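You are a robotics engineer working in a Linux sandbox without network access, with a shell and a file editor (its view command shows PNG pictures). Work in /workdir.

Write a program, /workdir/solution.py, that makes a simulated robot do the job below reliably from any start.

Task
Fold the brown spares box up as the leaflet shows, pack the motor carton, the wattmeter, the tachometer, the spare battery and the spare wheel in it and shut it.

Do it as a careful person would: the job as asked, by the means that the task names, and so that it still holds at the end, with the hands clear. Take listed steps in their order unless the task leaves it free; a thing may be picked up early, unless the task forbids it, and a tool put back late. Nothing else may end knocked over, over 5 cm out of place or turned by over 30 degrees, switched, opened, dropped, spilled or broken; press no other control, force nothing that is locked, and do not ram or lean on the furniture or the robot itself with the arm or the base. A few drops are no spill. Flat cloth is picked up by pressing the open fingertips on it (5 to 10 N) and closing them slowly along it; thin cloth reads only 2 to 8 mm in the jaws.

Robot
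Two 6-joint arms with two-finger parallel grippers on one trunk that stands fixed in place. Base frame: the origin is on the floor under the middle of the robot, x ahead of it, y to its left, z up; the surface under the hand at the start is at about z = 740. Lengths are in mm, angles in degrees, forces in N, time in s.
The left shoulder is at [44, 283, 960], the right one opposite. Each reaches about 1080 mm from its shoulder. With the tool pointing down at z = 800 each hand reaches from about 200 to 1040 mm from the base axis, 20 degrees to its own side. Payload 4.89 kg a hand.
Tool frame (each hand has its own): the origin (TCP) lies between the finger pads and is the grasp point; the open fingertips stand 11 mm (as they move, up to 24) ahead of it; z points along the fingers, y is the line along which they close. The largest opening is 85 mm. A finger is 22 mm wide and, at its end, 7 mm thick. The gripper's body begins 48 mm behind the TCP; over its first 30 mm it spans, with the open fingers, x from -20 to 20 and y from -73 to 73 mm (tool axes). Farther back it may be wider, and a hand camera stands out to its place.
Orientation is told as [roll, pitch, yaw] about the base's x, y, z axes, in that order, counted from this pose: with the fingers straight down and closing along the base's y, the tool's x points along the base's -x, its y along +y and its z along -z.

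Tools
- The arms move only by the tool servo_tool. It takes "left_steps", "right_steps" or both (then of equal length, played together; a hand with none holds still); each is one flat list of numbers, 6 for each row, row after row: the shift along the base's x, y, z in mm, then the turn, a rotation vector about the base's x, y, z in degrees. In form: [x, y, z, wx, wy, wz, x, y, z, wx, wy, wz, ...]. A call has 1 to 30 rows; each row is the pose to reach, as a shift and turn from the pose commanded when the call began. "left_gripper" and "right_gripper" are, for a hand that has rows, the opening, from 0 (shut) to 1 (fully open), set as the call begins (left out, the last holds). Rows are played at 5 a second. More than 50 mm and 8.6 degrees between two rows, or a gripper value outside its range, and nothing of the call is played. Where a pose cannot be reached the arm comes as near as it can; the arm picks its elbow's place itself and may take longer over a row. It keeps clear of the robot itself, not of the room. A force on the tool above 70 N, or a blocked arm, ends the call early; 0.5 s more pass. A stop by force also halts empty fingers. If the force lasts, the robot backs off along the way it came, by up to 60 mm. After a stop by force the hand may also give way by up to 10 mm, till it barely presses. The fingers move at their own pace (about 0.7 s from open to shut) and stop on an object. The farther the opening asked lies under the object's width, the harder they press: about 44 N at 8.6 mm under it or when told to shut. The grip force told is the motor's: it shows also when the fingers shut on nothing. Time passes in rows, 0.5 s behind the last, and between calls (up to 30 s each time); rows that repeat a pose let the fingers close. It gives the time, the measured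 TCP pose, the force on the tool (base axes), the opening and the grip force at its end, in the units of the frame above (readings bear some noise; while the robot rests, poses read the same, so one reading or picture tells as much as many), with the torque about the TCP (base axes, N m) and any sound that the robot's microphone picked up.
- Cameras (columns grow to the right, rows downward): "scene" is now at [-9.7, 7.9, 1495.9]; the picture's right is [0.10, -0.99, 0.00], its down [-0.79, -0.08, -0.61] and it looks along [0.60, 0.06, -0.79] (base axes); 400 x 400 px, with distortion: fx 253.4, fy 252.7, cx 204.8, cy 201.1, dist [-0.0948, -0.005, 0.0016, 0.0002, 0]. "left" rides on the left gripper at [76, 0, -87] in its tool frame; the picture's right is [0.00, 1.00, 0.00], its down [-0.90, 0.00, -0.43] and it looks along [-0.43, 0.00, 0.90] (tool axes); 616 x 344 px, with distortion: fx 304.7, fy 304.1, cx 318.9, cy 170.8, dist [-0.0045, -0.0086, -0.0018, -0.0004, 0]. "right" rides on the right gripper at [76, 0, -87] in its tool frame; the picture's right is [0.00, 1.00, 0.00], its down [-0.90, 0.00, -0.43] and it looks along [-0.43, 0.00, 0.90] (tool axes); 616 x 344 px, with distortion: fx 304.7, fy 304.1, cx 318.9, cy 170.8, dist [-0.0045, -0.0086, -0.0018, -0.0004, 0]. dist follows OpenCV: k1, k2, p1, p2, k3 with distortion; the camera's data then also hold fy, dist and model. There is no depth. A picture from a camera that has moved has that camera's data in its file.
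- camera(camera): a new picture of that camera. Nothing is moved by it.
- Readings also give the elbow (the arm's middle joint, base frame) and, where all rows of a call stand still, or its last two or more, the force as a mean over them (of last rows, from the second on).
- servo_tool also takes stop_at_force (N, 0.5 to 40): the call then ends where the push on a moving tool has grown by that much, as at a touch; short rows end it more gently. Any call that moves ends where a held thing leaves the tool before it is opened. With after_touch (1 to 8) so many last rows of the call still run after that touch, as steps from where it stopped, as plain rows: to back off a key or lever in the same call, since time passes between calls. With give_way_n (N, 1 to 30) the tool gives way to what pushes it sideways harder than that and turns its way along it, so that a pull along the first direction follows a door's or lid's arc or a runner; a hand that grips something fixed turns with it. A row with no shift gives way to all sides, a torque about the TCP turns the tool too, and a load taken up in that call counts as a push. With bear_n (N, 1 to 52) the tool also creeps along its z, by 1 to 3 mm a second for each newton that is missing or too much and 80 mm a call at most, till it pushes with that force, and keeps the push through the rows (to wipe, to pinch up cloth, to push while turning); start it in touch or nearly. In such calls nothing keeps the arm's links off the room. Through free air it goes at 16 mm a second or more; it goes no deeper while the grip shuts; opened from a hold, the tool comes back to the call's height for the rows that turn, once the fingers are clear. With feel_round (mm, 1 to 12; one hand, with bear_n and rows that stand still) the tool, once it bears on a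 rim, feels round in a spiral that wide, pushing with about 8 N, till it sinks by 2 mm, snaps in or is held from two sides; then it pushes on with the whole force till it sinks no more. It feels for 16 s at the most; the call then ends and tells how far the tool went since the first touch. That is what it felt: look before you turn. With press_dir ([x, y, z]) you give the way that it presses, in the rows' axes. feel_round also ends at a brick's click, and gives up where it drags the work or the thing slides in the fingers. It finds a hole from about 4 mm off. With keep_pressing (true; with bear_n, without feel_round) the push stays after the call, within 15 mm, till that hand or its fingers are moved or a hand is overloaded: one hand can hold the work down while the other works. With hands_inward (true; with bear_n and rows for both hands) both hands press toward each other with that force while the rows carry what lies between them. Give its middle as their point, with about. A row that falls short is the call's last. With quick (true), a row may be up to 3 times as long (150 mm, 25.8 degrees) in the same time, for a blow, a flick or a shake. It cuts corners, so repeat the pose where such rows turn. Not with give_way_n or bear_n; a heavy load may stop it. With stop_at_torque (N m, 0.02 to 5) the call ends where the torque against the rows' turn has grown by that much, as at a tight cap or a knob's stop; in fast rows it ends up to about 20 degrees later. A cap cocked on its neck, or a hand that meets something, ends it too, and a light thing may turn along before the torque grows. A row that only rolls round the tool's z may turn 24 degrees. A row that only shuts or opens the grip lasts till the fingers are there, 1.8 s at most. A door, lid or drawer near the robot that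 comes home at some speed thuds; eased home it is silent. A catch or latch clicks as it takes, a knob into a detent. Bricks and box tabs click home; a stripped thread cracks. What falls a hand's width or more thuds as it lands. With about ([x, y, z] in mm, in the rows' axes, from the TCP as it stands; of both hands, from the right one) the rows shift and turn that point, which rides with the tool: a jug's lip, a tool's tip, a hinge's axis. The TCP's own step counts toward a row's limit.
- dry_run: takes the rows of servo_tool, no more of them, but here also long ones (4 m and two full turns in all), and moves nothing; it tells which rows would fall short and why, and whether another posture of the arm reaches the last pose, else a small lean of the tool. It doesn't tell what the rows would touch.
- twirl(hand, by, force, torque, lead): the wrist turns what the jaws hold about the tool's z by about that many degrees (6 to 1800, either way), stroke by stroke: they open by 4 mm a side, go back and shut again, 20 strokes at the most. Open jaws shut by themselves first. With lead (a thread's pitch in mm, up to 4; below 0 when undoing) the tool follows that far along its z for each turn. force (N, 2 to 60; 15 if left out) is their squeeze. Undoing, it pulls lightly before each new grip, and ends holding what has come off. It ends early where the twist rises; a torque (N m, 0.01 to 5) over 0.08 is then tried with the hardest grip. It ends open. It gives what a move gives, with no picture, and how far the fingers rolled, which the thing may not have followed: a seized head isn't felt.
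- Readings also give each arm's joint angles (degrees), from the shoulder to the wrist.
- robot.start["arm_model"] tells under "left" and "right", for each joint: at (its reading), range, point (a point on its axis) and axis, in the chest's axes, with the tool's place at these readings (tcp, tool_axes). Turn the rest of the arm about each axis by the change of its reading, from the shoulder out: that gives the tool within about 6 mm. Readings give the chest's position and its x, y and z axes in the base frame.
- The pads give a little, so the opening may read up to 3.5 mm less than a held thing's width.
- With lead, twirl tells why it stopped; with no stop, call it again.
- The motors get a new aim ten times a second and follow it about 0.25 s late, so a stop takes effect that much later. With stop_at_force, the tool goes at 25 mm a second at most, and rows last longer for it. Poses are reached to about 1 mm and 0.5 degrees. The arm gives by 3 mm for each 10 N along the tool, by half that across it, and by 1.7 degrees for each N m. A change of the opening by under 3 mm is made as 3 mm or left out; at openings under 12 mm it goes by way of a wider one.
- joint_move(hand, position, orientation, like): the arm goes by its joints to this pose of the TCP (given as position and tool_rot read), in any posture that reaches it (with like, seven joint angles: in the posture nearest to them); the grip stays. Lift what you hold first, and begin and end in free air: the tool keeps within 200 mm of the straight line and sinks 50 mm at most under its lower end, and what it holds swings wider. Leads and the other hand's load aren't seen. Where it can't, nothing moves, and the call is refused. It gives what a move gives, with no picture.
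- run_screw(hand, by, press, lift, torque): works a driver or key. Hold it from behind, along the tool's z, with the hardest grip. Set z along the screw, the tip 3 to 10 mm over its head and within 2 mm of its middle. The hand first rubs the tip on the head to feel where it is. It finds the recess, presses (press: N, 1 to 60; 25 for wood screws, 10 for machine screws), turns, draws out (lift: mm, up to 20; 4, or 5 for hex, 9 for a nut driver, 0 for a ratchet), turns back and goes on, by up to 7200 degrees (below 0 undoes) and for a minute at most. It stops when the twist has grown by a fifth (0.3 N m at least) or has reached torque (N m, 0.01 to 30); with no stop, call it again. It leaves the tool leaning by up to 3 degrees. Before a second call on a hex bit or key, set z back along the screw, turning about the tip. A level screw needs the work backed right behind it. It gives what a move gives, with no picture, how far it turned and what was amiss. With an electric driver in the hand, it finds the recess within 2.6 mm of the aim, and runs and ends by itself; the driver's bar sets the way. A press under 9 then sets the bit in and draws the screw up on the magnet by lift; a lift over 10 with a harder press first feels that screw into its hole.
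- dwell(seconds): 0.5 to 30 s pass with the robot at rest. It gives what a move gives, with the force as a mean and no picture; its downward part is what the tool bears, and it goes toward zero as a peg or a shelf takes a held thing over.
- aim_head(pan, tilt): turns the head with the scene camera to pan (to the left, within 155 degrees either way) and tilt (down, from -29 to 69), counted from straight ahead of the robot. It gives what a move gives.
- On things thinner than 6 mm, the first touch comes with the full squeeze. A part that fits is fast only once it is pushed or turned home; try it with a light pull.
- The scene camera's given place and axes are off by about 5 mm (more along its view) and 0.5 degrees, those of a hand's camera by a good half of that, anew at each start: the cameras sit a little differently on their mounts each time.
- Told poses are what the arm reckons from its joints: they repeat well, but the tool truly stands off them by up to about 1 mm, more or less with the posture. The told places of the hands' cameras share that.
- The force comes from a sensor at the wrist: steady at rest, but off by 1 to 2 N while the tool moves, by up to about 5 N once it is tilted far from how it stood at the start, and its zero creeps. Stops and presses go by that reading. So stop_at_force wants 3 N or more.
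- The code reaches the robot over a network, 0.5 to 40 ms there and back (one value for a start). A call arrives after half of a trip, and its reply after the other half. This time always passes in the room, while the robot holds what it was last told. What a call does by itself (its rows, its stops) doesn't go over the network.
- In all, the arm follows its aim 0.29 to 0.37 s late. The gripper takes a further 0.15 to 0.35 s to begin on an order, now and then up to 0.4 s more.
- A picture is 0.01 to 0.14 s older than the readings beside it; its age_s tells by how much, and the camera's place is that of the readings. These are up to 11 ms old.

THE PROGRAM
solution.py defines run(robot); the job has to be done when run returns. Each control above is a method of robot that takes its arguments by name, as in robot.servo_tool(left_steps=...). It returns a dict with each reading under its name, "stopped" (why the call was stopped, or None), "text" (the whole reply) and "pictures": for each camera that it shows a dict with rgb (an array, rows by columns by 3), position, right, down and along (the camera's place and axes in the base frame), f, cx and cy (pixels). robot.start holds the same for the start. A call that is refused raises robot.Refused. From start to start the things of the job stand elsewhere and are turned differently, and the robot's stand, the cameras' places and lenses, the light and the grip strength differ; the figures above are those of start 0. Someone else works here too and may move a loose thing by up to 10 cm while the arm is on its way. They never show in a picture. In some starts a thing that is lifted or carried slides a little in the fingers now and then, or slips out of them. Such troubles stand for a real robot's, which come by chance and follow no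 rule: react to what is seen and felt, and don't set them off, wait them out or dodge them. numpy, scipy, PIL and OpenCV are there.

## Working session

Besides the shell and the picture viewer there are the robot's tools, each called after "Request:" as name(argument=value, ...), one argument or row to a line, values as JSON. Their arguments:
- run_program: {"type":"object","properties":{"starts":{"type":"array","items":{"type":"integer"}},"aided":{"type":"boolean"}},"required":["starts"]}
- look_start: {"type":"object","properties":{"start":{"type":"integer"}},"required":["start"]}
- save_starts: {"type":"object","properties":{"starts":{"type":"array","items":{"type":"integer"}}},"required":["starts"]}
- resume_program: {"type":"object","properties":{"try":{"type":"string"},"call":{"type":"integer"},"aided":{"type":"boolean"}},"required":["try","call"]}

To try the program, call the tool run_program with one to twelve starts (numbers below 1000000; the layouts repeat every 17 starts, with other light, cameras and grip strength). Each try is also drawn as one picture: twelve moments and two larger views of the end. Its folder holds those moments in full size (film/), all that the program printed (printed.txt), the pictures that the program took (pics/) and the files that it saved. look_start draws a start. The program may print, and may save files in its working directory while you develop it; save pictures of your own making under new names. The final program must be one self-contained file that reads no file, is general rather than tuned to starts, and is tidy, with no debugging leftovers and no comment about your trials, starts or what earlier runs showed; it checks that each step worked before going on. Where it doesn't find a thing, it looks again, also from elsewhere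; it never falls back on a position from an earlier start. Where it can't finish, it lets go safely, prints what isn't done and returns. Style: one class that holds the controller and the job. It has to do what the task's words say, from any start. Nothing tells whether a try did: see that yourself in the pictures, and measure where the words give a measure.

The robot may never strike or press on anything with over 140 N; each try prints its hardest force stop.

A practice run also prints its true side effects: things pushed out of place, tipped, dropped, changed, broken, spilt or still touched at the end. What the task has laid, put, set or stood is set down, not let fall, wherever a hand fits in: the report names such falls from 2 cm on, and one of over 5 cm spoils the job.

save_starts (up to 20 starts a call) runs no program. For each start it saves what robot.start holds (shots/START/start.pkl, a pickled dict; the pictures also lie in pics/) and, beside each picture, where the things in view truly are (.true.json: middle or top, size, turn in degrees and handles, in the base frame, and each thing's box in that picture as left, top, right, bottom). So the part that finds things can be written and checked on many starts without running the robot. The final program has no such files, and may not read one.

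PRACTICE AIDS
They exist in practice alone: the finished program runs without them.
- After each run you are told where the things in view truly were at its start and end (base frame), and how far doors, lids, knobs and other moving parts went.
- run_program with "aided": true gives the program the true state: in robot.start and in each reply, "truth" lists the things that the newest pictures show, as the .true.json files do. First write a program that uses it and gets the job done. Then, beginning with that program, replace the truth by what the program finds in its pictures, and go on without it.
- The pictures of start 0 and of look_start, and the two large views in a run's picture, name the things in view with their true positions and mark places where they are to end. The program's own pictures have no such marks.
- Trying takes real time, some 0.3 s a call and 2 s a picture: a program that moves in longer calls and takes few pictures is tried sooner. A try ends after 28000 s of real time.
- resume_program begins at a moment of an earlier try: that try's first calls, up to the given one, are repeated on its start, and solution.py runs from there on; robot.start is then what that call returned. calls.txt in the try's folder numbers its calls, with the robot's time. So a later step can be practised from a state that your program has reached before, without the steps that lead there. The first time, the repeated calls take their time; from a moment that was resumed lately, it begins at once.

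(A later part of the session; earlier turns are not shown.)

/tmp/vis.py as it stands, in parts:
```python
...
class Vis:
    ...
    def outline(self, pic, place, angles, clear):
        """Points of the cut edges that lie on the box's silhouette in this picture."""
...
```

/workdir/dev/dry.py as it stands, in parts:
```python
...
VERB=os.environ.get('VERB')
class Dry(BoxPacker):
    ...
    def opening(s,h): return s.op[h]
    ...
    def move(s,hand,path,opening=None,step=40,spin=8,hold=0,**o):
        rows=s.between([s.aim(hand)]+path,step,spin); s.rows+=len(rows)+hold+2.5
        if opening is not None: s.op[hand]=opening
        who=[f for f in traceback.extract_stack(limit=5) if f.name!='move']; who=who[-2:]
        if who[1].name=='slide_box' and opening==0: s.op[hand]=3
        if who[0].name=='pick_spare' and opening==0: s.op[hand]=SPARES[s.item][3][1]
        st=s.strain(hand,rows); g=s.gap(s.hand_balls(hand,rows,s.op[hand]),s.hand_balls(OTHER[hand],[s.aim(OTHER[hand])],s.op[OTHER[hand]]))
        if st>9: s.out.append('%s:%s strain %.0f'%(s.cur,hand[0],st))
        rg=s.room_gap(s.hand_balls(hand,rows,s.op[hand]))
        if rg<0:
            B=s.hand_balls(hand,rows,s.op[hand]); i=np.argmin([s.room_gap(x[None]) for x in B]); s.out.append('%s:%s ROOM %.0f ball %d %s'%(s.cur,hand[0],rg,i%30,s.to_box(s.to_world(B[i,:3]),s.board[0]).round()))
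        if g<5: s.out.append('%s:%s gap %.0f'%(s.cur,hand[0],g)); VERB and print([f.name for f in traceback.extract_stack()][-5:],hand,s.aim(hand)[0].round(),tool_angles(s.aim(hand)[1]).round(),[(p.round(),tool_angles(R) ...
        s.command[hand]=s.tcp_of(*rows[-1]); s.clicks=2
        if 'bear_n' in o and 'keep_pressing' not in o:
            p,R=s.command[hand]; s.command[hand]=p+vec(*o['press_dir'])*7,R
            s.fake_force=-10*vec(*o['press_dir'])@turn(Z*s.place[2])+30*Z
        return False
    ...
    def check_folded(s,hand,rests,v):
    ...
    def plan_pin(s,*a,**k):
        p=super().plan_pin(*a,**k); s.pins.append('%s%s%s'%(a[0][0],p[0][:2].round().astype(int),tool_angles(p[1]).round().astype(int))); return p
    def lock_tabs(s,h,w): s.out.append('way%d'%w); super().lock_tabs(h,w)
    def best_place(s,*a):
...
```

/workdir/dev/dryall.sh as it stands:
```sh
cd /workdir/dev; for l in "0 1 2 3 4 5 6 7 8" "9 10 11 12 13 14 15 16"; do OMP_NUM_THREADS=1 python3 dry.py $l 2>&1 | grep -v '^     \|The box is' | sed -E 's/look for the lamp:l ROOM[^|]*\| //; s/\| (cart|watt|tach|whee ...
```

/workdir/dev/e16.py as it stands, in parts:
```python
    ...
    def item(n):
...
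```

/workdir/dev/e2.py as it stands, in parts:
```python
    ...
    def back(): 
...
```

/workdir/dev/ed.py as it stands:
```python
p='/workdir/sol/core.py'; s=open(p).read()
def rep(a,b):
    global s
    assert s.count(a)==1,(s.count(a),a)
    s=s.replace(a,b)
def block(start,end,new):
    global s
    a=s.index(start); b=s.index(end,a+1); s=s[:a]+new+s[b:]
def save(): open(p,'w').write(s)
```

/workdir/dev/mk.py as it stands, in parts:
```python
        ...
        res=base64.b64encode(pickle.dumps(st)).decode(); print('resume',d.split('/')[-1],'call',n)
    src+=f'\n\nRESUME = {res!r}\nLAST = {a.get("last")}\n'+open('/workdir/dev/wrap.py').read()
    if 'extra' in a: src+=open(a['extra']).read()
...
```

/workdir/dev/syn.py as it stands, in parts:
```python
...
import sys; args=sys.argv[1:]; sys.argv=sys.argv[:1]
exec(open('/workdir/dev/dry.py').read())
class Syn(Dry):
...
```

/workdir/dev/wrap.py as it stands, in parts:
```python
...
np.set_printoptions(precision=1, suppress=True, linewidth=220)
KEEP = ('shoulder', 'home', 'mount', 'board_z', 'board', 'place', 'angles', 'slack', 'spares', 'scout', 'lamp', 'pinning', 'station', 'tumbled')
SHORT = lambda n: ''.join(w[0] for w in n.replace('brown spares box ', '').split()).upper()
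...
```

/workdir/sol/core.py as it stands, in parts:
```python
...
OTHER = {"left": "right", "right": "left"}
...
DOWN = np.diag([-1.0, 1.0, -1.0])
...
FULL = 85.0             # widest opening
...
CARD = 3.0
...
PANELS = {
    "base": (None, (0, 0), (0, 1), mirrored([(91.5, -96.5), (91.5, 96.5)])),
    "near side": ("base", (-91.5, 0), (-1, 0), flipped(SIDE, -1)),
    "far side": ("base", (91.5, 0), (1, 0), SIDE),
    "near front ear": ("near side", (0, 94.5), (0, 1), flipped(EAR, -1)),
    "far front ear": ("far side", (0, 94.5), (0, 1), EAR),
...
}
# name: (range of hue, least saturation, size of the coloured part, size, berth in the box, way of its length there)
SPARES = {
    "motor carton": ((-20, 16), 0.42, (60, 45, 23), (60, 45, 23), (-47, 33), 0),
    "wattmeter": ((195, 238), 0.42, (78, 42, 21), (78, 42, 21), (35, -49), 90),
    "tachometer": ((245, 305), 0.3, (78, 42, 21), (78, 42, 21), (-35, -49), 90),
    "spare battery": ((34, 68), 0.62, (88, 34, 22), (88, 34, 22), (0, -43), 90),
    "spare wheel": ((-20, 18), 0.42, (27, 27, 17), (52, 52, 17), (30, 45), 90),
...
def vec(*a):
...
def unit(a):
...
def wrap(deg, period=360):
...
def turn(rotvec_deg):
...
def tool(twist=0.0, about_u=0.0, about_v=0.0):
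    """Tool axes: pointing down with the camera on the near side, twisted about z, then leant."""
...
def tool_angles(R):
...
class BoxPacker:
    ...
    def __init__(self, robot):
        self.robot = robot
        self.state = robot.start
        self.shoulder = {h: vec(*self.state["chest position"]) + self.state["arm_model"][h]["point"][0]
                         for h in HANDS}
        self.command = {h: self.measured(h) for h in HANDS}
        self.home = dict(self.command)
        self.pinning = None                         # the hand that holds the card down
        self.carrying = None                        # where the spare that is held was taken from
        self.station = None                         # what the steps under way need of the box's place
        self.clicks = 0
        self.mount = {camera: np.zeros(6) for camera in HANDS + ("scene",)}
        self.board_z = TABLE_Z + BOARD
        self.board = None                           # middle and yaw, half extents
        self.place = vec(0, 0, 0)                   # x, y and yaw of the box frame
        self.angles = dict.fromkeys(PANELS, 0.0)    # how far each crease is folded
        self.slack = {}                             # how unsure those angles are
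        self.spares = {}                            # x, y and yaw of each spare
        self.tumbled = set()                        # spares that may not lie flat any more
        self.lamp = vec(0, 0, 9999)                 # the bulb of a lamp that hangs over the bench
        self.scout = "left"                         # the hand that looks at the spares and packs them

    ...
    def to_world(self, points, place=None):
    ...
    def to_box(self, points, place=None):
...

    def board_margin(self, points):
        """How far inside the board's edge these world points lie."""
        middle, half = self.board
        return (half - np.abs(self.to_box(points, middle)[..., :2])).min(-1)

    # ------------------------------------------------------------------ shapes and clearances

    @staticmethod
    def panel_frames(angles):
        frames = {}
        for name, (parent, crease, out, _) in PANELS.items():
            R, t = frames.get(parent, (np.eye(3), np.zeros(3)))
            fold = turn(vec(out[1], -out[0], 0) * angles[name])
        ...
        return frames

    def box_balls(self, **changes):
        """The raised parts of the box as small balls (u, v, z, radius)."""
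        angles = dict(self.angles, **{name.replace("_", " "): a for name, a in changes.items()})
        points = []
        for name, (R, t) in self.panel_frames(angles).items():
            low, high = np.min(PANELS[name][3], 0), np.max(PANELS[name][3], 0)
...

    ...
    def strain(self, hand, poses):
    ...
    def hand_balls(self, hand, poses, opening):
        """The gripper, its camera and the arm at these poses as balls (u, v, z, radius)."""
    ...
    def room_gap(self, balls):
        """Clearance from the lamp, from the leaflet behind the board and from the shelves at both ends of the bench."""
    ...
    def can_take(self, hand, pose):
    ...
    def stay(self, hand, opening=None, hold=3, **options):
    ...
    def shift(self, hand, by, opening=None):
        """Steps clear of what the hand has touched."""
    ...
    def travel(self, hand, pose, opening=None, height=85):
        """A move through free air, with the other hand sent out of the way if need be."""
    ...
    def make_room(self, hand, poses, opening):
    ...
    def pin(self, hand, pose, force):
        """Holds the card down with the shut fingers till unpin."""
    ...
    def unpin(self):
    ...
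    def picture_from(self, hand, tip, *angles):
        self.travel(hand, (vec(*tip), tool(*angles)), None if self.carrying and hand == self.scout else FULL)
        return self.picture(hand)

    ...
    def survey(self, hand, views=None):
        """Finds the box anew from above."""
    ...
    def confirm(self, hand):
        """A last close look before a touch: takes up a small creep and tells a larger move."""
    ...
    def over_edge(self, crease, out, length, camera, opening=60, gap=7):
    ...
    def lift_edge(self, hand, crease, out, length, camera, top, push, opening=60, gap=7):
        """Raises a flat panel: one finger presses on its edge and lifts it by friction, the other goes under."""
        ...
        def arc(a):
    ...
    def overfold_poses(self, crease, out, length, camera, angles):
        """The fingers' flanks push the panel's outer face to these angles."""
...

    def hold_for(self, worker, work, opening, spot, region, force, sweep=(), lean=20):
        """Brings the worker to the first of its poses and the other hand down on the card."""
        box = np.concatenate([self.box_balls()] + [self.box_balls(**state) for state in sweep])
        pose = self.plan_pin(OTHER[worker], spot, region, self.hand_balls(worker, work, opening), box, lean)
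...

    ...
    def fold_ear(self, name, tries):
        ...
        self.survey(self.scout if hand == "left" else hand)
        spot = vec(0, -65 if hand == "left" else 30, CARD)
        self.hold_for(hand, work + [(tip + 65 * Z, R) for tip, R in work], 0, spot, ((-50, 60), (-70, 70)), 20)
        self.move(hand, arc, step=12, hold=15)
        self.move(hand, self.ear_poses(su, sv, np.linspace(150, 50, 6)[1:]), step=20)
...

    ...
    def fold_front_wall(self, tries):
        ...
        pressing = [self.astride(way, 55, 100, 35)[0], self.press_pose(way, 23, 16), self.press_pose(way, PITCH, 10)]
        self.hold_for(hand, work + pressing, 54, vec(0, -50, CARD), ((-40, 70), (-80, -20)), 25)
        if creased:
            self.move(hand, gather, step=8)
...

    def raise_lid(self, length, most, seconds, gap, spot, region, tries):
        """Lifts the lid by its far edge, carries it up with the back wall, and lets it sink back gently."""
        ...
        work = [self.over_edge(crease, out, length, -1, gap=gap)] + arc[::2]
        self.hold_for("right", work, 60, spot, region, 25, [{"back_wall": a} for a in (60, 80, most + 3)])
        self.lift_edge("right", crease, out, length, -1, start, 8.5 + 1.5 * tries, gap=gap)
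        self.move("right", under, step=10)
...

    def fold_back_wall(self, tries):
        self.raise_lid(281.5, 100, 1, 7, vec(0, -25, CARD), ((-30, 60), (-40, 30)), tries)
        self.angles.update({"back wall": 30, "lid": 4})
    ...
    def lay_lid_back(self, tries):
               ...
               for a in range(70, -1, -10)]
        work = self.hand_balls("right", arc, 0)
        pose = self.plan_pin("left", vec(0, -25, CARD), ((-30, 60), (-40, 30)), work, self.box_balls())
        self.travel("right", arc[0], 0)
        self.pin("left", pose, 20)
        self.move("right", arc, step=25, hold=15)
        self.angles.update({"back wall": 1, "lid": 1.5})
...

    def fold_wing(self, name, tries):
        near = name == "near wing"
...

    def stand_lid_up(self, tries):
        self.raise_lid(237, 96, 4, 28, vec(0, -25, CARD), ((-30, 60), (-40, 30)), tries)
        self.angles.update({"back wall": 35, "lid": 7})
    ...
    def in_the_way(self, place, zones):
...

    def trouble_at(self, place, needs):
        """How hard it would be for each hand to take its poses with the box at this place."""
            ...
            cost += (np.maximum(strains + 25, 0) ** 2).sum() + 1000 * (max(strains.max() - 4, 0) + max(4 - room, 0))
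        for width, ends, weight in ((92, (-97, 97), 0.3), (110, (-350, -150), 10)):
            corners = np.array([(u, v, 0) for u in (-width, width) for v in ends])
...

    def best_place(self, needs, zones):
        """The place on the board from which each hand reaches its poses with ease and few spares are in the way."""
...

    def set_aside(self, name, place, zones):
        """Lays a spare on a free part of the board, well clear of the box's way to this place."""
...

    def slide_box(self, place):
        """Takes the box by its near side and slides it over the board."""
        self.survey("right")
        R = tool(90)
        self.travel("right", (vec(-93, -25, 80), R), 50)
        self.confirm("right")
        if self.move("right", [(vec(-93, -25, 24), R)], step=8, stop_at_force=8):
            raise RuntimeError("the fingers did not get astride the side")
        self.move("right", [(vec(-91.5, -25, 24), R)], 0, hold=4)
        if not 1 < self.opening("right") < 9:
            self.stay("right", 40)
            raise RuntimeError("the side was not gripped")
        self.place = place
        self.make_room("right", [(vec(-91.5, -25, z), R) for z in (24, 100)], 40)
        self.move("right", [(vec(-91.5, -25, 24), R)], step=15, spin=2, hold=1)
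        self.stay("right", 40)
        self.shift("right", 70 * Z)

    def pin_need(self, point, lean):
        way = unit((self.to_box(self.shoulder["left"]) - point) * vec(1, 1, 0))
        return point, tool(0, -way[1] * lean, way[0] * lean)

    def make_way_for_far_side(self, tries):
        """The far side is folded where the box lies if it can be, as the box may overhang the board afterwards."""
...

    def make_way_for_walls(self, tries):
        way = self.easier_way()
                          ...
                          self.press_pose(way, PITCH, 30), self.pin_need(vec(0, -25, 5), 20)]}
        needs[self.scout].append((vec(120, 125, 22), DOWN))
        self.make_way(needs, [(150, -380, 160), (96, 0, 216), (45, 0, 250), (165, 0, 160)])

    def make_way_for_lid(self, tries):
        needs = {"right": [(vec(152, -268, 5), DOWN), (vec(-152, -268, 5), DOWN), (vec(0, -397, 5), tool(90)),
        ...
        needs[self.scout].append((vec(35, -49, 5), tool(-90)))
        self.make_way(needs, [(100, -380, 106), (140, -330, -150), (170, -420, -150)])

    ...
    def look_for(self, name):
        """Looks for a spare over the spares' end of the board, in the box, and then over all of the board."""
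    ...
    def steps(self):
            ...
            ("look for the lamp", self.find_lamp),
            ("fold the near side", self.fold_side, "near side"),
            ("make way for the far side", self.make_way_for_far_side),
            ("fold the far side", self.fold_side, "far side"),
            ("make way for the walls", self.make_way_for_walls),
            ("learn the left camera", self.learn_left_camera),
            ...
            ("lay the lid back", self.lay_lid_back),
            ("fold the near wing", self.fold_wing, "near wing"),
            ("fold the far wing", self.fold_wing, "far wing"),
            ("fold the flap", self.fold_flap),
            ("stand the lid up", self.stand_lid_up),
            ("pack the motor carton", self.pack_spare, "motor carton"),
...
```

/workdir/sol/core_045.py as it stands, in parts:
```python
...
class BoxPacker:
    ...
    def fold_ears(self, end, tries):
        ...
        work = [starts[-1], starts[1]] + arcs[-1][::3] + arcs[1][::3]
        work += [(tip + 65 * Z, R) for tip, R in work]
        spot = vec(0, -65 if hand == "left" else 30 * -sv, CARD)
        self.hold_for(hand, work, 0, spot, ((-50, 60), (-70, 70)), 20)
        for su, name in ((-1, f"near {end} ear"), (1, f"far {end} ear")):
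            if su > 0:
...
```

```bash
cd /workdir
python3 - <<'E'
exec(open('/workdir/dev/ed.py').read())
rep("""# name: (range of hue,""","""# name: (v where its edge is taken, its length, side of the hand's camera, angle it is folded to, angle it rests at,
#        best spot for holding the card down, region for that, force for that)
FOLDS = {
    "near side": (-25, 54, 1, 152, 85, (35, 65), ((0, 70), (20, 85)), 28),
    "far side": (-25, 54, -1, 152, 85, (-30, 65), ((-70, 0), (20, 85)), 28),
    "near wing": (-268, 45, 1, 163, 94, (10, -195), ((-15, 45), (-215, -180)), 33),
    "far wing": (-268, 45, -1, 163, 94, (-10, -195), ((-55, 15), (-215, -180)), 33),
    # left short of square, so that it bears on the front wall and keeps the lid shut
    "flap": (0, 45, 1, 117, 68, (0, -235), ((-45, 45), (-245, -205)), 33),
}
# name: (range of hue,""")
block("    def hold_for(self, worker","    @staticmethod\n    def ear_poses",'''    def plan_hold(self, worker, work, opening, spot, region, sweep=(), lean=20):
        """The pose in which the other hand holds the card down, while the panels sweep through these angles."""
        box = np.concatenate([self.box_balls()] + [self.box_balls(**state) for state in sweep])
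        return self.plan_pin(OTHER[worker], vec(*spot, CARD), region, self.hand_balls(worker, work, opening), box, lean)

    def hold_for(self, worker, start, opening, hold, force):
        """Brings the worker to its start and the other hand down on the card."""
        self.travel(worker, start, opening)
        self.pin(OTHER[worker], hold, force)
        self.confirm(worker)

    def plan_fold(self, name):
        """The right hand's poses for folding a side, a wing or the flap, and the left hand's hold."""
        along, length, camera, most, _, spot, region, _ = FOLDS[name]
        crease, out = self.crease(name)
        edge = crease + along * V, out, length, camera
        work = [self.over_edge(*edge)] + self.overfold_poses(*edge, np.linspace(55, most, 12))
        sweep = [{name: a} for a in (45, 90, 125, most)]
        return edge, work, self.plan_hold("right", work, 60, spot, region, sweep, 25 if name in SIDES else 20)

    def fold_panel(self, name, tries):
        """Stands up a side, a wing or the flap. It is folded too far and held, as it springs back."""
        *_, most, rest, _, _, force = FOLDS[name]
        self.survey("right")
        edge, work, hold = self.plan_fold(name)
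        self.hold_for("right", work[0], 60, hold, force)
        self.lift_edge("right", *edge, 45, 11 + 1.5 * tries)
        self.move("right", work[1:], hold=25)
        self.move("right", self.overfold_poses(*edge, np.linspace(most, 50, 6)[1:]))
        self.angles[name] = rest
        self.shift("right", 8 * edge[1])
        self.unpin()
        for ear in PANELS:
            if PANELS[ear][0] == name:
                self.angles[ear], self.slack[ear] = -10, 5
        self.check_folded("right", {name: rest}, -60 if name in SIDES else -290)

    def side_trouble(self, name):
        """Above 0 if this side is hard to fold where the box lies."""
        try:
            _, work, _ = self.plan_fold(name)
        except RuntimeError:
            return np.inf
        hindered = not self.can_take("right", work[0]) or self.in_the_way(self.place, [(185, -90, 40)])
        return max(self.strain("right", work) + 20, 0) + 30 * bool(hindered)

    def fold_side(self, tries):
        name = min(self.flat_sides, key=self.side_trouble)
        self.fold_panel(name, tries)
        self.flat_sides.remove(name)

''')
rep("""        spot = vec(0, -65 if hand == "left" else 30, CARD)
        self.hold_for(hand, work + [(tip + 65 * Z, R) for tip, R in work], 0, spot, ((-50, 60), (-70, 70)), 20)
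""","""        work += [(tip + 65 * Z, R) for tip, R in work]
        hold = self.plan_hold(hand, work, 0, (0, -65 if hand == "left" else 30), ((-50, 60), (-70, 70)))
        self.hold_for(hand, work[0], 0, hold, 20)
""")
rep("""        self.hold_for(hand, work + pressing, 54, vec(0, -50, CARD), ((-40, 70), (-80, -20)), 25)
""","""        hold = self.plan_hold(hand, work + pressing, 54, (0, -50), ((-40, 70), (-80, -20)))
        self.hold_for(hand, work[0], 54, hold, 25)
""")
rep("def raise_lid(self, length, most, seconds, gap, spot, region, tries):","def raise_lid(self, length, most, seconds, gap, tries):")
rep("""        self.hold_for("right", work, 60, spot, region, 25, [{"back_wall": a} for a in (60, 80, most + 3)])
""","""        hold = self.plan_hold("right", work, 60, *BASE_HOLD, [{"back wall": a} for a in (60, 80, most + 3)])
        self.hold_for("right", work[0], 60, hold, 25)
""")
rep("self.raise_lid(281.5, 100, 1, 7, vec(0, -25, CARD), ((-30, 60), (-40, 30)), tries)","self.raise_lid(281.5, 100, 1, 7, tries)")
rep("self.raise_lid(237, 96, 4, 28, vec(0, -25, CARD), ((-30, 60), (-40, 30)), tries)","self.raise_lid(237, 96, 4, 28, tries)")
rep("""        work = self.hand_balls("right", arc, 0)
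        pose = self.plan_pin("left", vec(0, -25, CARD), ((-30, 60), (-40, 30)), work, self.box_balls())
        self.travel("right", arc[0], 0)
        self.pin("left", pose, 20)
""","""        hold = self.plan_hold("right", arc, 0, *BASE_HOLD)
        self.travel("right", arc[0], 0)
        self.pin("left", hold, 20)
""")
block("    def fold_wing(self, name","    def stand_lid_up","")
rep("""# name: (range of hue,""","""SIDES = {"near side": -1, "far side": 1}
BASE_HOLD = (0, -25), ((-30, 60), (-40, 30))        # best spot and region for holding the base while the lid is worked
# name: (range of hue,""")
rep("""    def box_balls(self, **changes):
        \"\"\"The raised parts of the box as small balls (u, v, z, radius).\"\"\"
        angles = dict(self.angles, **{name.replace("_", " "): a for name, a in changes.items()})
        points = []
        for name, (R, t) in self.panel_frames(angles).items():""","""    def box_balls(self, changes=()):
        \"\"\"The raised parts of the box as small balls (u, v, z, radius).\"\"\"
        points = []
        for name, (R, t) in self.panel_frames({**self.angles, **dict(changes)}).items():""")
rep("self.box_balls(**state)","self.box_balls(state)")
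rep("""        self.slack = {}                             # how unsure those angles are
""","""        self.slack = {}                             # how unsure those angles are
        self.flat_sides = list(SIDES)
""")
block("    def slide_box(self, place):","    def pin_need",'''    def slide_box(self, place):
        """Takes the box by a side that stands and slides it over the board."""
        self.survey("right")
        R = tool(90)
        grips = [vec(91.5 * su, -25, 24) for name, su in SIDES.items() if name not in self.flat_sides]
        grip = min(grips, key=lambda tip: self.trouble_with("right", [(tip, R), (tip + 70 * Z, R)], self.place)
                   + self.trouble_with("right", [(tip, R), (tip + 70 * Z, R)], place))
        astride = grip + 1.5 * np.sign(grip[0]) * U
        self.travel("right", (astride + 56 * Z, R), 50)
        self.confirm("right")
        if self.move("right", [(astride, R)], step=8, stop_at_force=8):
            raise RuntimeError("the fingers did not get astride the side")
        self.move("right", [(grip, R)], 0, hold=4)
        if not 1 < self.opening("right") < 9:
            self.stay("right", 40)
            raise RuntimeError("the side was not gripped")
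        self.place = place
        self.make_room("right", [(grip, R), (grip + 76 * Z, R)], 40)
        self.move("right", [(grip, R)], step=15, spin=2, hold=1)
        self.stay("right", 40)
        self.shift("right", 70 * Z)

''')
block("    def trouble_at(self, place, needs):","        for width, ends, weight",'''    def trouble_with(self, hand, poses, place):
        """How hard it would be for a hand to take these poses with the box at this place."""
        tips, axes = map(np.array, zip(*poses))
        poses = list(zip(self.to_box(self.to_world(tips, place)), turn(Z * (place[2] - self.place[2])) @ axes))
        strains, room = self.strains(hand, poses), self.room_gap(self.hand_balls(hand, poses, 60))
        return (np.maximum(strains + 25, 0) ** 2).sum() + 1000 * (max(strains.max() - 4, 0) + max(4 - room, 0))

    def trouble_at(self, place, needs):
        """What speaks against this place for the box: the hands' reach, an overhang, and a long way there."""
        cost = sum(self.trouble_with(hand, poses, place) for hand, poses in needs.items())
''')
block("    def make_way_for_far_side","    def make_way_for_walls",'''    def make_way_for_side(self, tries):
        """The second side is folded where the box lies if it can be, as the box may overhang the board afterwards."""
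        if self.side_trouble(self.flat_sides[0]) > 0:
            self.make_way_for_walls(tries)

''')
rep("""        needs[self.scout].append((vec(120, 125, 22), DOWN))
""","""        needs[self.scout].append((vec(120, 125, 22), DOWN))
        if "near side" in self.flat_sides:
            needs["right"].append((vec(-165, -25, 5), DOWN))
""")
rep("""            ("fold the near side", self.fold_side, "near side"),
            ("make way for the far side", self.make_way_for_far_side),
            ("fold the far side", self.fold_side, "far side"),
""","""            ("fold the first side", self.fold_side),
            ("make way for the second side", self.make_way_for_side),
            ("fold the second side", self.fold_side),
""")
rep("""            ("fold the near wing", self.fold_wing, "near wing"),
            ("fold the far wing", self.fold_wing, "far wing"),
            ("fold the flap", self.fold_flap),
""","""            *[(f"fold the {name}", self.fold_panel, name) for name in ("near wing", "far wing", "flap")],
""")
rep("""        self.travel(hand, (vec(*tip), tool(*angles)), None if self.carrying and hand == self.scout else FULL)
""","""        \"\"\"A picture from this pose, or from the nearest one that the hand reaches.\"\"\"
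        way = unit((self.to_box(self.shoulder[hand]) - tip) * vec(1, 1, 0))
        poses = [(tip + way * by, tool(*angles)) for by in sorted(range(-90, 91, 10), key=abs)]
        pose = poses[np.argmin(np.maximum(self.strains(hand, poses), 0))]
        self.travel(hand, pose, None if self.carrying and hand == self.scout else FULL)
""")
save()
s=open('/workdir/dev/wrap.py').read().replace("'tumbled')","'tumbled', 'flat_sides')"); open('/workdir/dev/wrap.py','w').write(s)
s=open('/workdir/dev/dry.py').read().replace("    def lock_tabs(s,h,w)","    def fold_panel(s,n,t):\n        if n in SIDES and len(s.flat_sides)==2 and n[0]=='f': s.out.append('FARFIRST')\n        super().fold_panel(n,t)\n    def lock_tabs(s,h,w)").replace("        if 'bear_n' in o and 'keep","        if who[1].name=='slide_box' and opening==0 and rows[-1][0][0]>0: s.out.append('fargrip')\n        if 'bear_n' in o and 'keep"); open('/workdir/dev/dry.py','w').write(s)
E
bash dev/dryall.sh | sed 's/| shut the lid: something.*//' | cut -c1-260
```

```text
0 | | stay | way1 | pack the spare battery:l ROOM -7 ball 17 [237. 245. 260.] 
1 | | stay | way1 
2 | | to[-55. -59.]+0 | stay | way-1 | to[-55.  46.]+0 
3 | | stay | way-1 | to[-19.  61.]+0 
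4 | | to[-31.  16.]+0 | way1 | to[-55.  31.]+0 
5 | | to[-7. 16.]+0 | stay | way1 | to[-7. 76.]+0 
6 | | to[-55.  16.]+0 | stay | way1 | to[-55.  76.]+0 
7 | | to[-55. -14.]+0 | stay | way-1 | to[-55.  61.]+0 
8 | | stay | way1 
9 | | to[-55. -29.]+0 | way-1 | to[-55.  16.]+0 
10 | | to[ 5. 31.]+0 | way1 | stay 
11 | | to[-55. -59.]+0 | stay | way-1 | to[-55.  61.]+0 
12 | | to[-19.   1.]+0 | way-1 | to[-19.  31.]+0 
13 | | to[-55. -59.]+0 | stay | way-1 | to[-55.  61.]+0 
14 | | stay | way1 
15 | | to[-19. -14.]+0 | way-1 | to[-31.  31.]+0 
16 | | FARFIRST | to[-115.  181.]+27 | aside[ 111. -401.] | aside[   1. -401.] | aside[ -99. -401.] | fargrip | stay | way-1 | to[-115.  211.]+27 
```

```bash
cd /workdir/dev; export OMP_NUM_THREADS=1; sed -i "s/r'(cart|watt|tach|whee|batt)\\\\\[|way-?1|stay'/r'(cart|watt|tach|whee|batt|aside)\\\\[|way-?1|stay|FARF|farg'/" syn.py; cat > grid45.sh <<'E'
cd /workdir/dev; export OMP_NUM_THREADS=1 W=${W:-300}
(python3 syn.py $(for x in -780 -730; do for y in 0 60 120 170; do echo $x,$y,-45; done; done) > /tmp/a.txt & python3 syn.py $(for x in -680 -630; do for y in 0 60 120 170; do echo $x,$y,-45; done; done) > /tmp/b.txt; wait); cat /tmp/a.txt /tmp/b.txt | sed 's/fold and lock the //g; s/make way for the/way/g; s/there is no room to hold the card down/NOPIN/g; s/  */ /g'
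E
bash grid45.sh
```

```text
-780,0,-45 r :: to[-115. 181.]+27 | front wall:l strain 21 | to[-103. 211.]+18 | way lid:l strain 26
-780,60,-45 r :: to[-115. 211.]+27 | to[-115. 241.]+27 | front wall:l strain 21 | to[-115. 211.]+18 | back wall:l strain 21
-780,120,-45 r :: to[-115. 241.]+27 | second side:l ROOM -7 | far front ear:l gap 3 | front wall:l ROOM -5 | front wall:l strain 27 | to[-115. 211.]+18 | back wall:l strain 27 | shut the lid:l ROOM -1
-780,170,-45 r :: to[-115. 226.]+27 | second side:l ROOM -15 | front wall:l strain 37 | to[-115. 196.]+18 | back wall:l strain 37 | near wing: NOPIN | far wing: NOPIN | flap: NOPIN 
-730,0,-45 r :: to[-103. 91.]+27 | to[-91. 196.]+27 
-730,60,-45 r :: to[-103. 136.]+27 | to[-91. 211.]+27 
-730,120,-45 r :: to[-115. 181.]+27 | to[-115. 211.]+27 
-730,170,-45 r :: to[-103. 226.]+27 | second side:l ROOM -17 | to[-115. 211.]+27 | flap: NOPIN 
-680,0,-45 r :: to[-91. 106.]+27 | to[-91. 211.]+27 
-680,60,-45 r :: to[-115. 181.]+27 | to[-91. 226.]+27 
-680,120,-45 r :: to[-91. 241.]+27 | way second side:r strain 14 | second side:l ROOM -13 | far front ear:l ROOM -31 | near back ear:l ROOM -9 | front wall:l ROOM -3 | to[-79. 226.]+27 | far wing:r ROOM -4
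-680,170,-45 r :: to[-67. 226.]+27 | way second side:r strain 12 | way second side: a spare is still in the way | second side:r strain 55 | way walls: a spare is still in the way | learn the left camera:l strain 14 | near front ear: NOPIN | f
-630,0,-45 r :: to[-103. 166.]+27 | to[-91. 241.]+27 
-630,60,-45 r :: find the blank:r strain 17 | to[-91. 211.]+27 | way second side:r strain 66 | to[-79. 241.]+27 | near wing:r strain 24 | far wing:r ROOM -4 | spare battery:r strain 61
-630,120,-45 r :: find the blank:r strain 24 | to[-67. 241.]+27 | way second side:r strain 64 | way second side: a spare is still in the way | second side:r strain 64 | way walls: a spare is still in the way | learn the left camera:l gap -64 | learn the left camera:r gap -56 
-630,170,-45 r :: find the blank:r strain 24 | to[ -7. 226.]+18 | way second side:r strain 68 | second side:l ROOM -53 | near back ear:r strain 16 | front wall:l ROOM -2 | front wall:l strain 12 | to[-91. 121.]+27 | way lid:l strain 17 | near wing: there
```

```bash
cd /workdir; cp sol/core.py sol/core_farfirst.py; cp sol/core_056.py sol/core.py; sed -i 's/    def fold_panel(s,n,t):/    def fold_panel_x(s,n,t):/' dev/dry.py; W=230 bash dev/grid45.sh; sed -i 's/def fold_panel_x/def fold_panel/' dev/dry.py; cp sol/core_farfirst.py sol/core.py
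```

```text
-780,0,-45 r :: near side: NOPIN | to[-115. 181.]+27 | front wall:l strain 21 | to[-103. 211.]+18 | way lid:l strain 26
-780,60,-45 r :: near side: NOPIN | to[-115. 211.]+27 | front wall:l strain 24 | to[-115. 211.]+18 | back wall:l strain 24
-780,120,-45 r :: near side: NOPIN | to[-115. 241.]+27 | front wall:l ROOM -5 | front wall:l strain 27 | to[-115. 211.]+18 | back wall:l strain 27 | shut the lid:l ROOM -1
-780,170,-45 r :: near side: NOPIN | to[-115. 226.]+27 | learn the left camera:l strain 14 | front wall:l strain 37 | to[-115. 196.]+18 | back wall:l strain 37 | near wing: there is no room to
-730,0,-45 r :: to[-103. 91.]+27 | to[-91. 196.]+27 
-730,60,-45 r :: to[-103. 136.]+27 | to[-91. 211.]+27 
-730,120,-45 r :: to[-103. 166.]+27 | to[-115. 211.]+27 
-730,170,-45 r :: near side: NOPIN | to[-103. 226.]+27 | to[-115. 211.]+27 | flap: NOPIN 
-680,0,-45 r :: to[-91. 106.]+27 | to[-91. 211.]+27 
-680,60,-45 r :: to[-115. 181.]+27 | to[-91. 226.]+27 
-680,120,-45 r :: near side:r strain 27 | to[-91. 241.]+27 | way walls:r strain 14 | far front ear:l ROOM -31 | near back ear:l ROOM -9 | front wall:l ROOM -3 | to[-79. 226.]+27 | far wing:r ROOM -4
-680,170,-45 r :: look for the lamp:r strain 33 | near side:r strain 55 | to[-67. 226.]+27 | way walls:r strain 12 | way walls: a spare is still in the way | learn the left camera:l strain 102 | near front ear: there is 
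-630,0,-45 r :: find the blank:r strain 24 | to[-103. 166.]+27 | to[-91. 241.]+27 
-630,60,-45 r :: find the blank:r strain 24 | near side:r strain 17 | to[-91. 211.]+27 | way walls:r strain 66 | to[-79. 241.]+27 | near wing:r strain 24 | far wing:r ROOM -4 | spare battery:r strain 61
-630,120,-45 r :: find the blank:r strain 24 | near side:r strain 64 | to[-67. 241.]+27 | way walls:r strain 64 | way walls: a spare is still in the way | learn the left camera:r strain 24 | learn the left camera:l strai
-630,170,-45 r :: find the blank:r strain 24 | look for the lamp:r strain 50 | near side:r strain 22 | near side: NOPIN | far side:r strain 22 | to[ -7. 226.]+18 | way walls:r strain 68 | near back ea
```

```bash
cd /workdir/dev; export OMP_NUM_THREADS=1; python3 - <<'E'
s=open('dry.py').read()
s=s.replace("        rg=s.room_gap(","        if VERB and (st>9 or s.room_gap(s.hand_balls(hand,rows,s.op[hand]))<0):\n            k=np.argmax(s.strains(hand,rows)); B=s.hand_balls(hand,rows,s.op[hand]); i=np.argmin([s.room_gap(x[None]) for x in B]); sys.stderr.write('  %s %s %s row %d/%d %s %s st %.0f room %.0f ball %d row %d %s\\n'%(s.cur[-14:],[f.name for f in traceback.extract_stack() if f.name not in('move','travel','shift','stay')][-1],hand[0],k,len(rows),rows[k][0].round(),tool_angles(rows[k][1]).round(),st,s.room_gap(B),i%30,i//30,s.to_box(s.to_world(B[i,:3]),s.board[0]).round()))\n        rg=s.room_gap(")
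open('dry.py','w').write(s)
E
for a in -780,60,-45 -780,170,-45 -680,120,-45 -730,170,-45; do echo $a; VERB=1 python3 syn.py $a 2>&1 | grep "^  " | grep -v "for the lamp" | cut -c1-150; done
```

```text
-780,60,-45
  the front wall fold_front_wall l row 11/12 [33. 76. 58.] [-180.    0.   -0.] st 17 room 115 ball 20 row 11 [-228.  444.  324.]
  the front wall roll_in l row 0/2 [33. 78. 56.] [-180.    0.   -0.] st 15 room 112 ball 20 row 1 [-230.  447.  320.]
  the front wall roll_in l row 0/2 [33. 80. 52.] [-180.    0.   -0.] st 13 room 112 ball 20 row 1 [-230.  447.  315.]
  the front wall roll_in l row 0/2 [33. 80. 47.] [-180.    0.   -0.] st 13 room 112 ball 20 row 0 [-230.  447.  313.]
  the front wall roll_in l row 0/2 [33. 79. 43.] [-180.    0.   -0.] st 13 room 113 ball 20 row 0 [-230.  446.  309.]
  the front wall roll_in l row 0/2 [33. 78. 38.] [-180.    0.   -0.] st 13 room 113 ball 20 row 0 [-229.  446.  304.]
  the front wall roll_in l row 0/2 [33. 79. 34.] [-180.    0.   -0.] st 12 room 112 ball 20 row 1 [-230.  447.  298.]
  the front wall roll_in l row 0/1 [33. 82. 29.] [-180.    0.   -0.] st 10 room 110 ball 20 row 0 [-231.  449.  295.]
  the front wall lock_tabs l row 1/2 [41. 92. 16.] [-180.    0.   -0.] st 10 room 99 ball 20 row 0 [-231.  460.  278.]
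  the front wall fold_front_wall l row 6/7 [41. 92. 85.] [-180.    0.   -0.] st 19 room 99 ball 20 row 6 [-231.  460.  351.]
  the front wall fold_front_wall l row 0/1 [41. 92. 95.] [-180.    0.   -0.] st 21 room 99 ball 20 row 0 [-231.  460.  361.]
   the back wall pin l row 0/22 [ 35. 126.  95.] [-171.    0.   -0.] st 21 room 99 ball 20 row 0 [-231.  460.  361.]
-780,170,-45
  he second side pin l row 17/20 [35. 65. 85.] [  0. -25.  -0.] st -24 room -15 ball 20 row 14 [-373.  574.  343.]
  the front wall fold_front_wall l row 11/12 [-0. 60. 58.] [-90.   0.  -0.] st 21 room 98 ball 22 row 0 [-444.  461.  359.]
  the front wall fold_front_wall l row 11/12 [33. 76. 58.] [-180.    0.   -0.] st 35 room 100 ball 22 row 11 [-413.  459.  295.]
  the front wall roll_in l row 0/2 [33. 78. 56.] [-180.    0.   -0.] st 34 room 97 ball 22 row 1 [-414.  462.  292.]
  the front wall roll_in l row 0/2 [33. 80. 52.] [-180.    0.   -0.] st 32 room 97 ball 22 row 1 [-414.  462.  288.]
  the front wall roll_in l row 1/2 [33. 79. 45.] [-180.    0.   -0.] st 31 room 98 ball 22 row 0 [-414.  461.  286.]
  the front wall roll_in l row 0/2 [33. 79. 43.] [-180.    0.   -0.] st 31 room 98 ball 22 row 0 [-413.  461.  283.]
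  the front wall roll_in l row 0/2 [33. 78. 38.] [-180.    0.   -0.] st 31 room 99 ball 22 row 0 [-413.  460.  280.]
  the front wall roll_in l row 0/2 [33. 79. 34.] [-180.    0.   -0.] st 30 room 98 ball 22 row 1 [-413.  461.  276.]
  the front wall roll_in l row 0/1 [33. 82. 29.] [-180.    0.   -0.] st 28 room 97 ball 22 row 0 [-414.  462.  273.]
  the front wall roll_in l row 0/1 [33. 84. 26.] [-180.    0.   -0.] st 26 room 95 ball 22 row 0 [-414.  464.  271.]
  the front wall roll_in l row 0/1 [33. 86. 23.] [-180.    0.   -0.] st 25 room 94 ball 22 row 0 [-415.  465.  269.]
  the front wall roll_in l row 0/1 [33. 88. 21.] [-180.    0.   -0.] st 23 room 93 ball 22 row 0 [-415.  466.  267.]
  the front wall roll_in l row 0/1 [33. 91. 20.] [-180.    0.   -0.] st 21 room 91 ball 22 row 0 [-416.  468.  266.]
  the front wall lock_tabs l row 1/2 [41. 92. 16.] [-180.    0.   -0.] st 26 room 88 ball 22 row 1 [-413.  471.  263.]
  the front wall fold_front_wall l row 6/7 [41. 92. 85.] [-180.    0.   -0.] st 36 room 88 ball 22 row 6 [-415.  471.  315.]
  the front wall fold_front_wall l row 0/1 [41. 92. 95.] [-180.    0.   -0.] st 37 room 88 ball 22 row 0 [-416.  471.  323.]
   the back wall pin l row 0/29 [ 35. 126.  95.] [-171.    0.   -0.] st 37 room 88 ball 22 row 0 [-416.  471.  323.]
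-680,120,-45
  he second side hover_over r row 6/18 [-100. -181.   85.] [-79.   0.  -0.] st 14 room 169 ball 4 row 16 [-29. 322. 173.]
  he second side pin l row 15/18 [35. 65. 85.] [  0. -25.  -0.] st -106 room -13 ball 20 row 12 [-358.  572.  351.]
   far front ear hold_for l row 7/10 [132. 136.  85.] [ 0.  0. -0.] st 4 room -31 ball 20 row 2 [-350.  590.  412.]
   far front ear make_room l row 0/8 [ 75. 133. 120.] [ 0.  0. -0.] st -36 room -19 ball 20 row 4 [-352.  578.  419.]
   near back ear pin l row 8/11 [ 0. 30. 85.] [  0. -20.  -0.] st -104 room -9 ball 20 row 2 [-386.  577.  412.]
  the front wall lift_edge l row 19/20 [  1. 209.  30.] [-96.   1.   8.] st -119 room -3 ball 20 row 5 [-277.  562.  273.]
  d the far wing hold_for r row 0/10 [-60. -90. 220.] [ 0.  0. -0.] st -95 room -0 ball 5 row 9 [193.  29.  18.]
  d the far wing lift_edge r row 0/1 [ 151. -267.    5.] [ 4. -1. -0.] st -290 room -0 ball 5 row 0 [193.  29.  18.]
  d the far wing lift_edge r row 8/9 [ 149. -267.  -11.] [ 4. -1. -0.] st -288 room -4 ball 5 row 8 [191.  28.   2.]
  d the far wing lift_edge r row 1/3 [ 145. -267.   -3.] [ 4. -1. -0.] st -284 room -1 ball 5 row 0 [191.  28.  10.]
-730,170,-45
  he second side pin l row 16/19 [35. 65. 85.] [  0. -25.  -0.] st -62 room -17 ball 20 row 13 [-361.  576.  346.]
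```

```bash
cd /workdir && python3 - <<'E'
exec(open('/workdir/dev/ed.py').read())
block("    def best_place(self, needs, zones):","    def set_aside",'''    def hindrance_at(self, place, zones, folds):
        """The cost of the spares that would be in the way there, and of folds for which the card could not be held."""
        cost, here = 3000 * len(self.in_the_way(place, zones)), self.place
        self.place = place
        try:
            for name in folds:
                self.plan_fold(name)
        except RuntimeError:
            cost += 20000
        self.place = here
        return cost

    def best_place(self, needs, zones, folds):
        """The place on the board from which each hand reaches its poses with ease and few spares are in the way."""
        middle, half = self.board
        places = [vec(*self.to_world(vec(a, b, 0), middle)[:2], middle[2] + yaw) for yaw in (0, 9, 18, 27)
                  for a in np.arange(54 - half[0], 31, 12) for b in np.arange(390 - half[1], half[1] - 110, 15)]
        costs = [self.trouble_at(place, needs) for place in places]
        best = self.place
        least = self.trouble_at(best, needs) + self.hindrance_at(best, zones, folds) - 300
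        for cost, place in sorted(zip(costs, places), key=lambda item: item[0]):
            if cost + 3000 * len(self.in_the_way(place, zones)) < least:
                cost += self.hindrance_at(place, zones, folds)
                if cost < least:
                    best, least = place, cost
        return best

    def make_way(self, needs, zones, folds):
        """Moves the box to where the next steps can be done; the first two zones are its own outline."""
        self.station = needs, zones, folds
        for name in SPARES:
            if name not in self.spares:
                self.look_for(name)
        place = self.best_place(needs, zones, folds)
        for name in self.in_the_way(place, zones):
            self.set_aside(name, place, zones)
        if self.in_the_way(place, zones):
            raise RuntimeError("a spare is still in the way")
        if place is not self.place:
            self.slide_box(place)

''')
rep("(45, 0, 250), (165, 0, 160)])","(45, 0, 250), (165, 0, 160)], self.flat_sides)")
rep("(140, -330, -150), (170, -420, -150)])","(140, -330, -150), (170, -420, -150)], LID_PANELS)")
rep('for name in ("near wing", "far wing", "flap")]','for name in LID_PANELS]')
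rep('''SIDES = {"near side": -1, "far side": 1}
''','''SIDES = {"near side": -1, "far side": 1}
LID_PANELS = "near wing", "far wing", "flap"
''')
save()
E
time W=330 bash dev/grid45.sh
```

```text
-780,0,-45 r :: to[-115. 181.]+27 | front wall:l strain 21 | to[-103. 211.]+18 | way lid:l strain 26
-780,60,-45 r :: to[-115. 211.]+27 | to[-115. 241.]+27 | front wall:l strain 21 | to[-115. 211.]+18 | back wall:l strain 21
-780,120,-45 r :: to[-115. 241.]+27 | second side:l ROOM -7 | far front ear:l gap 3 | front wall:l ROOM -5 | front wall:l strain 27 | to[-115. 211.]+18 | back wall:l strain 27 | shut the lid:l ROOM -1
-780,170,-45 r :: to[-115. 226.]+27 | second side:l ROOM -15 | front wall:l strain 37 | to[-115. 196.]+18 | back wall:l strain 37 | near wing: NOPIN | far wing: NOPIN | flap: NOPIN 
-730,0,-45 r :: to[-103. 91.]+27 | to[-91. 196.]+27 
-730,60,-45 r :: to[-103. 136.]+27 | to[-91. 211.]+27 
-730,120,-45 r :: to[-115. 181.]+27 | to[-115. 211.]+27 
-730,170,-45 r :: to[-103. 226.]+27 | second side:l ROOM -17 | to[-115. 241.]+27 | near wing:l ROOM -3 | far wing:l ROOM -1 | stand the lid up:l ROOM -10 | motor carton:l ROOM -10 | shut the lid:l ROOM -29
-680,0,-45 r :: to[-91. 106.]+27 | to[-91. 211.]+27 
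-680,60,-45 r :: to[-115. 181.]+27 | to[-91. 226.]+27 
-680,120,-45 r :: to[-91. 241.]+27 | way second side:r strain 14 | second side:l ROOM -13 | far front ear:l ROOM -31 | near back ear:l ROOM -9 | front wall:l ROOM -3 | to[-79. 226.]+27 | far wing:r ROOM -4
-680,170,-45 r :: to[-67. 226.]+27 | way second side:r strain 12 | way second side: a spare is still in the way | second side:r strain 55 | way walls: a spare is still in the way | learn the left camera:l strain 14 | near front ear: NOPIN | far front ear: there is no room
-630,0,-45 r :: to[-103. 166.]+27 | to[-91. 241.]+27 
-630,60,-45 r :: find the blank:r strain 17 | to[-91. 211.]+27 | way second side:r strain 66 | to[-79. 241.]+27 | near wing:r strain 24 | far wing:r ROOM -4 | spare battery:r strain 61
-630,120,-45 r :: find the blank:r strain 24 | to[-67. 241.]+27 | way second side:r strain 64 | way second side: a spare is still in the way | second side:r strain 64 | way walls: a spare is still in the way | learn the left camera:l gap -64 | learn the left camera:r gap -56 | near front ear:l gap -67 | n
-630,170,-45 r :: find the blank:r strain 24 | to[ -7. 226.]+18 | way second side:r strain 68 | second side:l ROOM -53 | near back ear:r strain 16 | front wall:l ROOM -2 | front wall:l strain 12 | to[-79. 166.]+27 | way lid:l strain 17 | near wing:r strain 59 | near wing:l ROOM -1 | 
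real	2m23.804s
user	4m19.946s
sys	0m0.357s
```

```bash
cd /workdir && bash dev/dryall.sh | sed 's/| shut the lid: something.*//' | cut -c1-200; awk 'length>120{print FNR": "$0}' sol/core.py; cp sol/core.py sol/core_058.py; python3 dev/mk.py
```

```text
0 | | stay | way1 | pack the spare battery:l ROOM -7 ball 17 [237. 245. 260.] 
1 | | stay | way1 
2 | | to[-55. -59.]+0 | stay | way-1 | to[-55.  46.]+0 
3 | | stay | way-1 | to[-19.  61.]+0 
4 | | to[-31.  16.]+0 | way1 | to[-55.  31.]+0 
5 | | to[-7. 16.]+0 | stay | way1 | to[-7. 76.]+0 
6 | | to[-55.  16.]+0 | stay | way1 | to[-55.  76.]+0 
7 | | to[-55. -14.]+0 | stay | way-1 | to[-55.  61.]+0 
8 | | stay | way1 
9 | | to[-55. -29.]+0 | way-1 | to[-55.  16.]+0 
10 | | to[ 5. 31.]+0 | way1 | stay 
11 | | to[-55. -59.]+0 | stay | way-1 | to[-55.  61.]+0 
12 | | to[-19.   1.]+0 | way-1 | to[-19.  31.]+0 
13 | | to[-55. -59.]+0 | stay | way-1 | to[-55.  61.]+0 
14 | | stay | way1 
15 | | to[-19. -14.]+0 | way-1 | to[-31.  31.]+0 
16 | | FARFIRST | to[-115.  181.]+27 | aside[ 111. -401.] | aside[   1. -401.] | aside[ -99. -401.] | fargrip | stay | way-1 | to[-115.  211.]+27 
```

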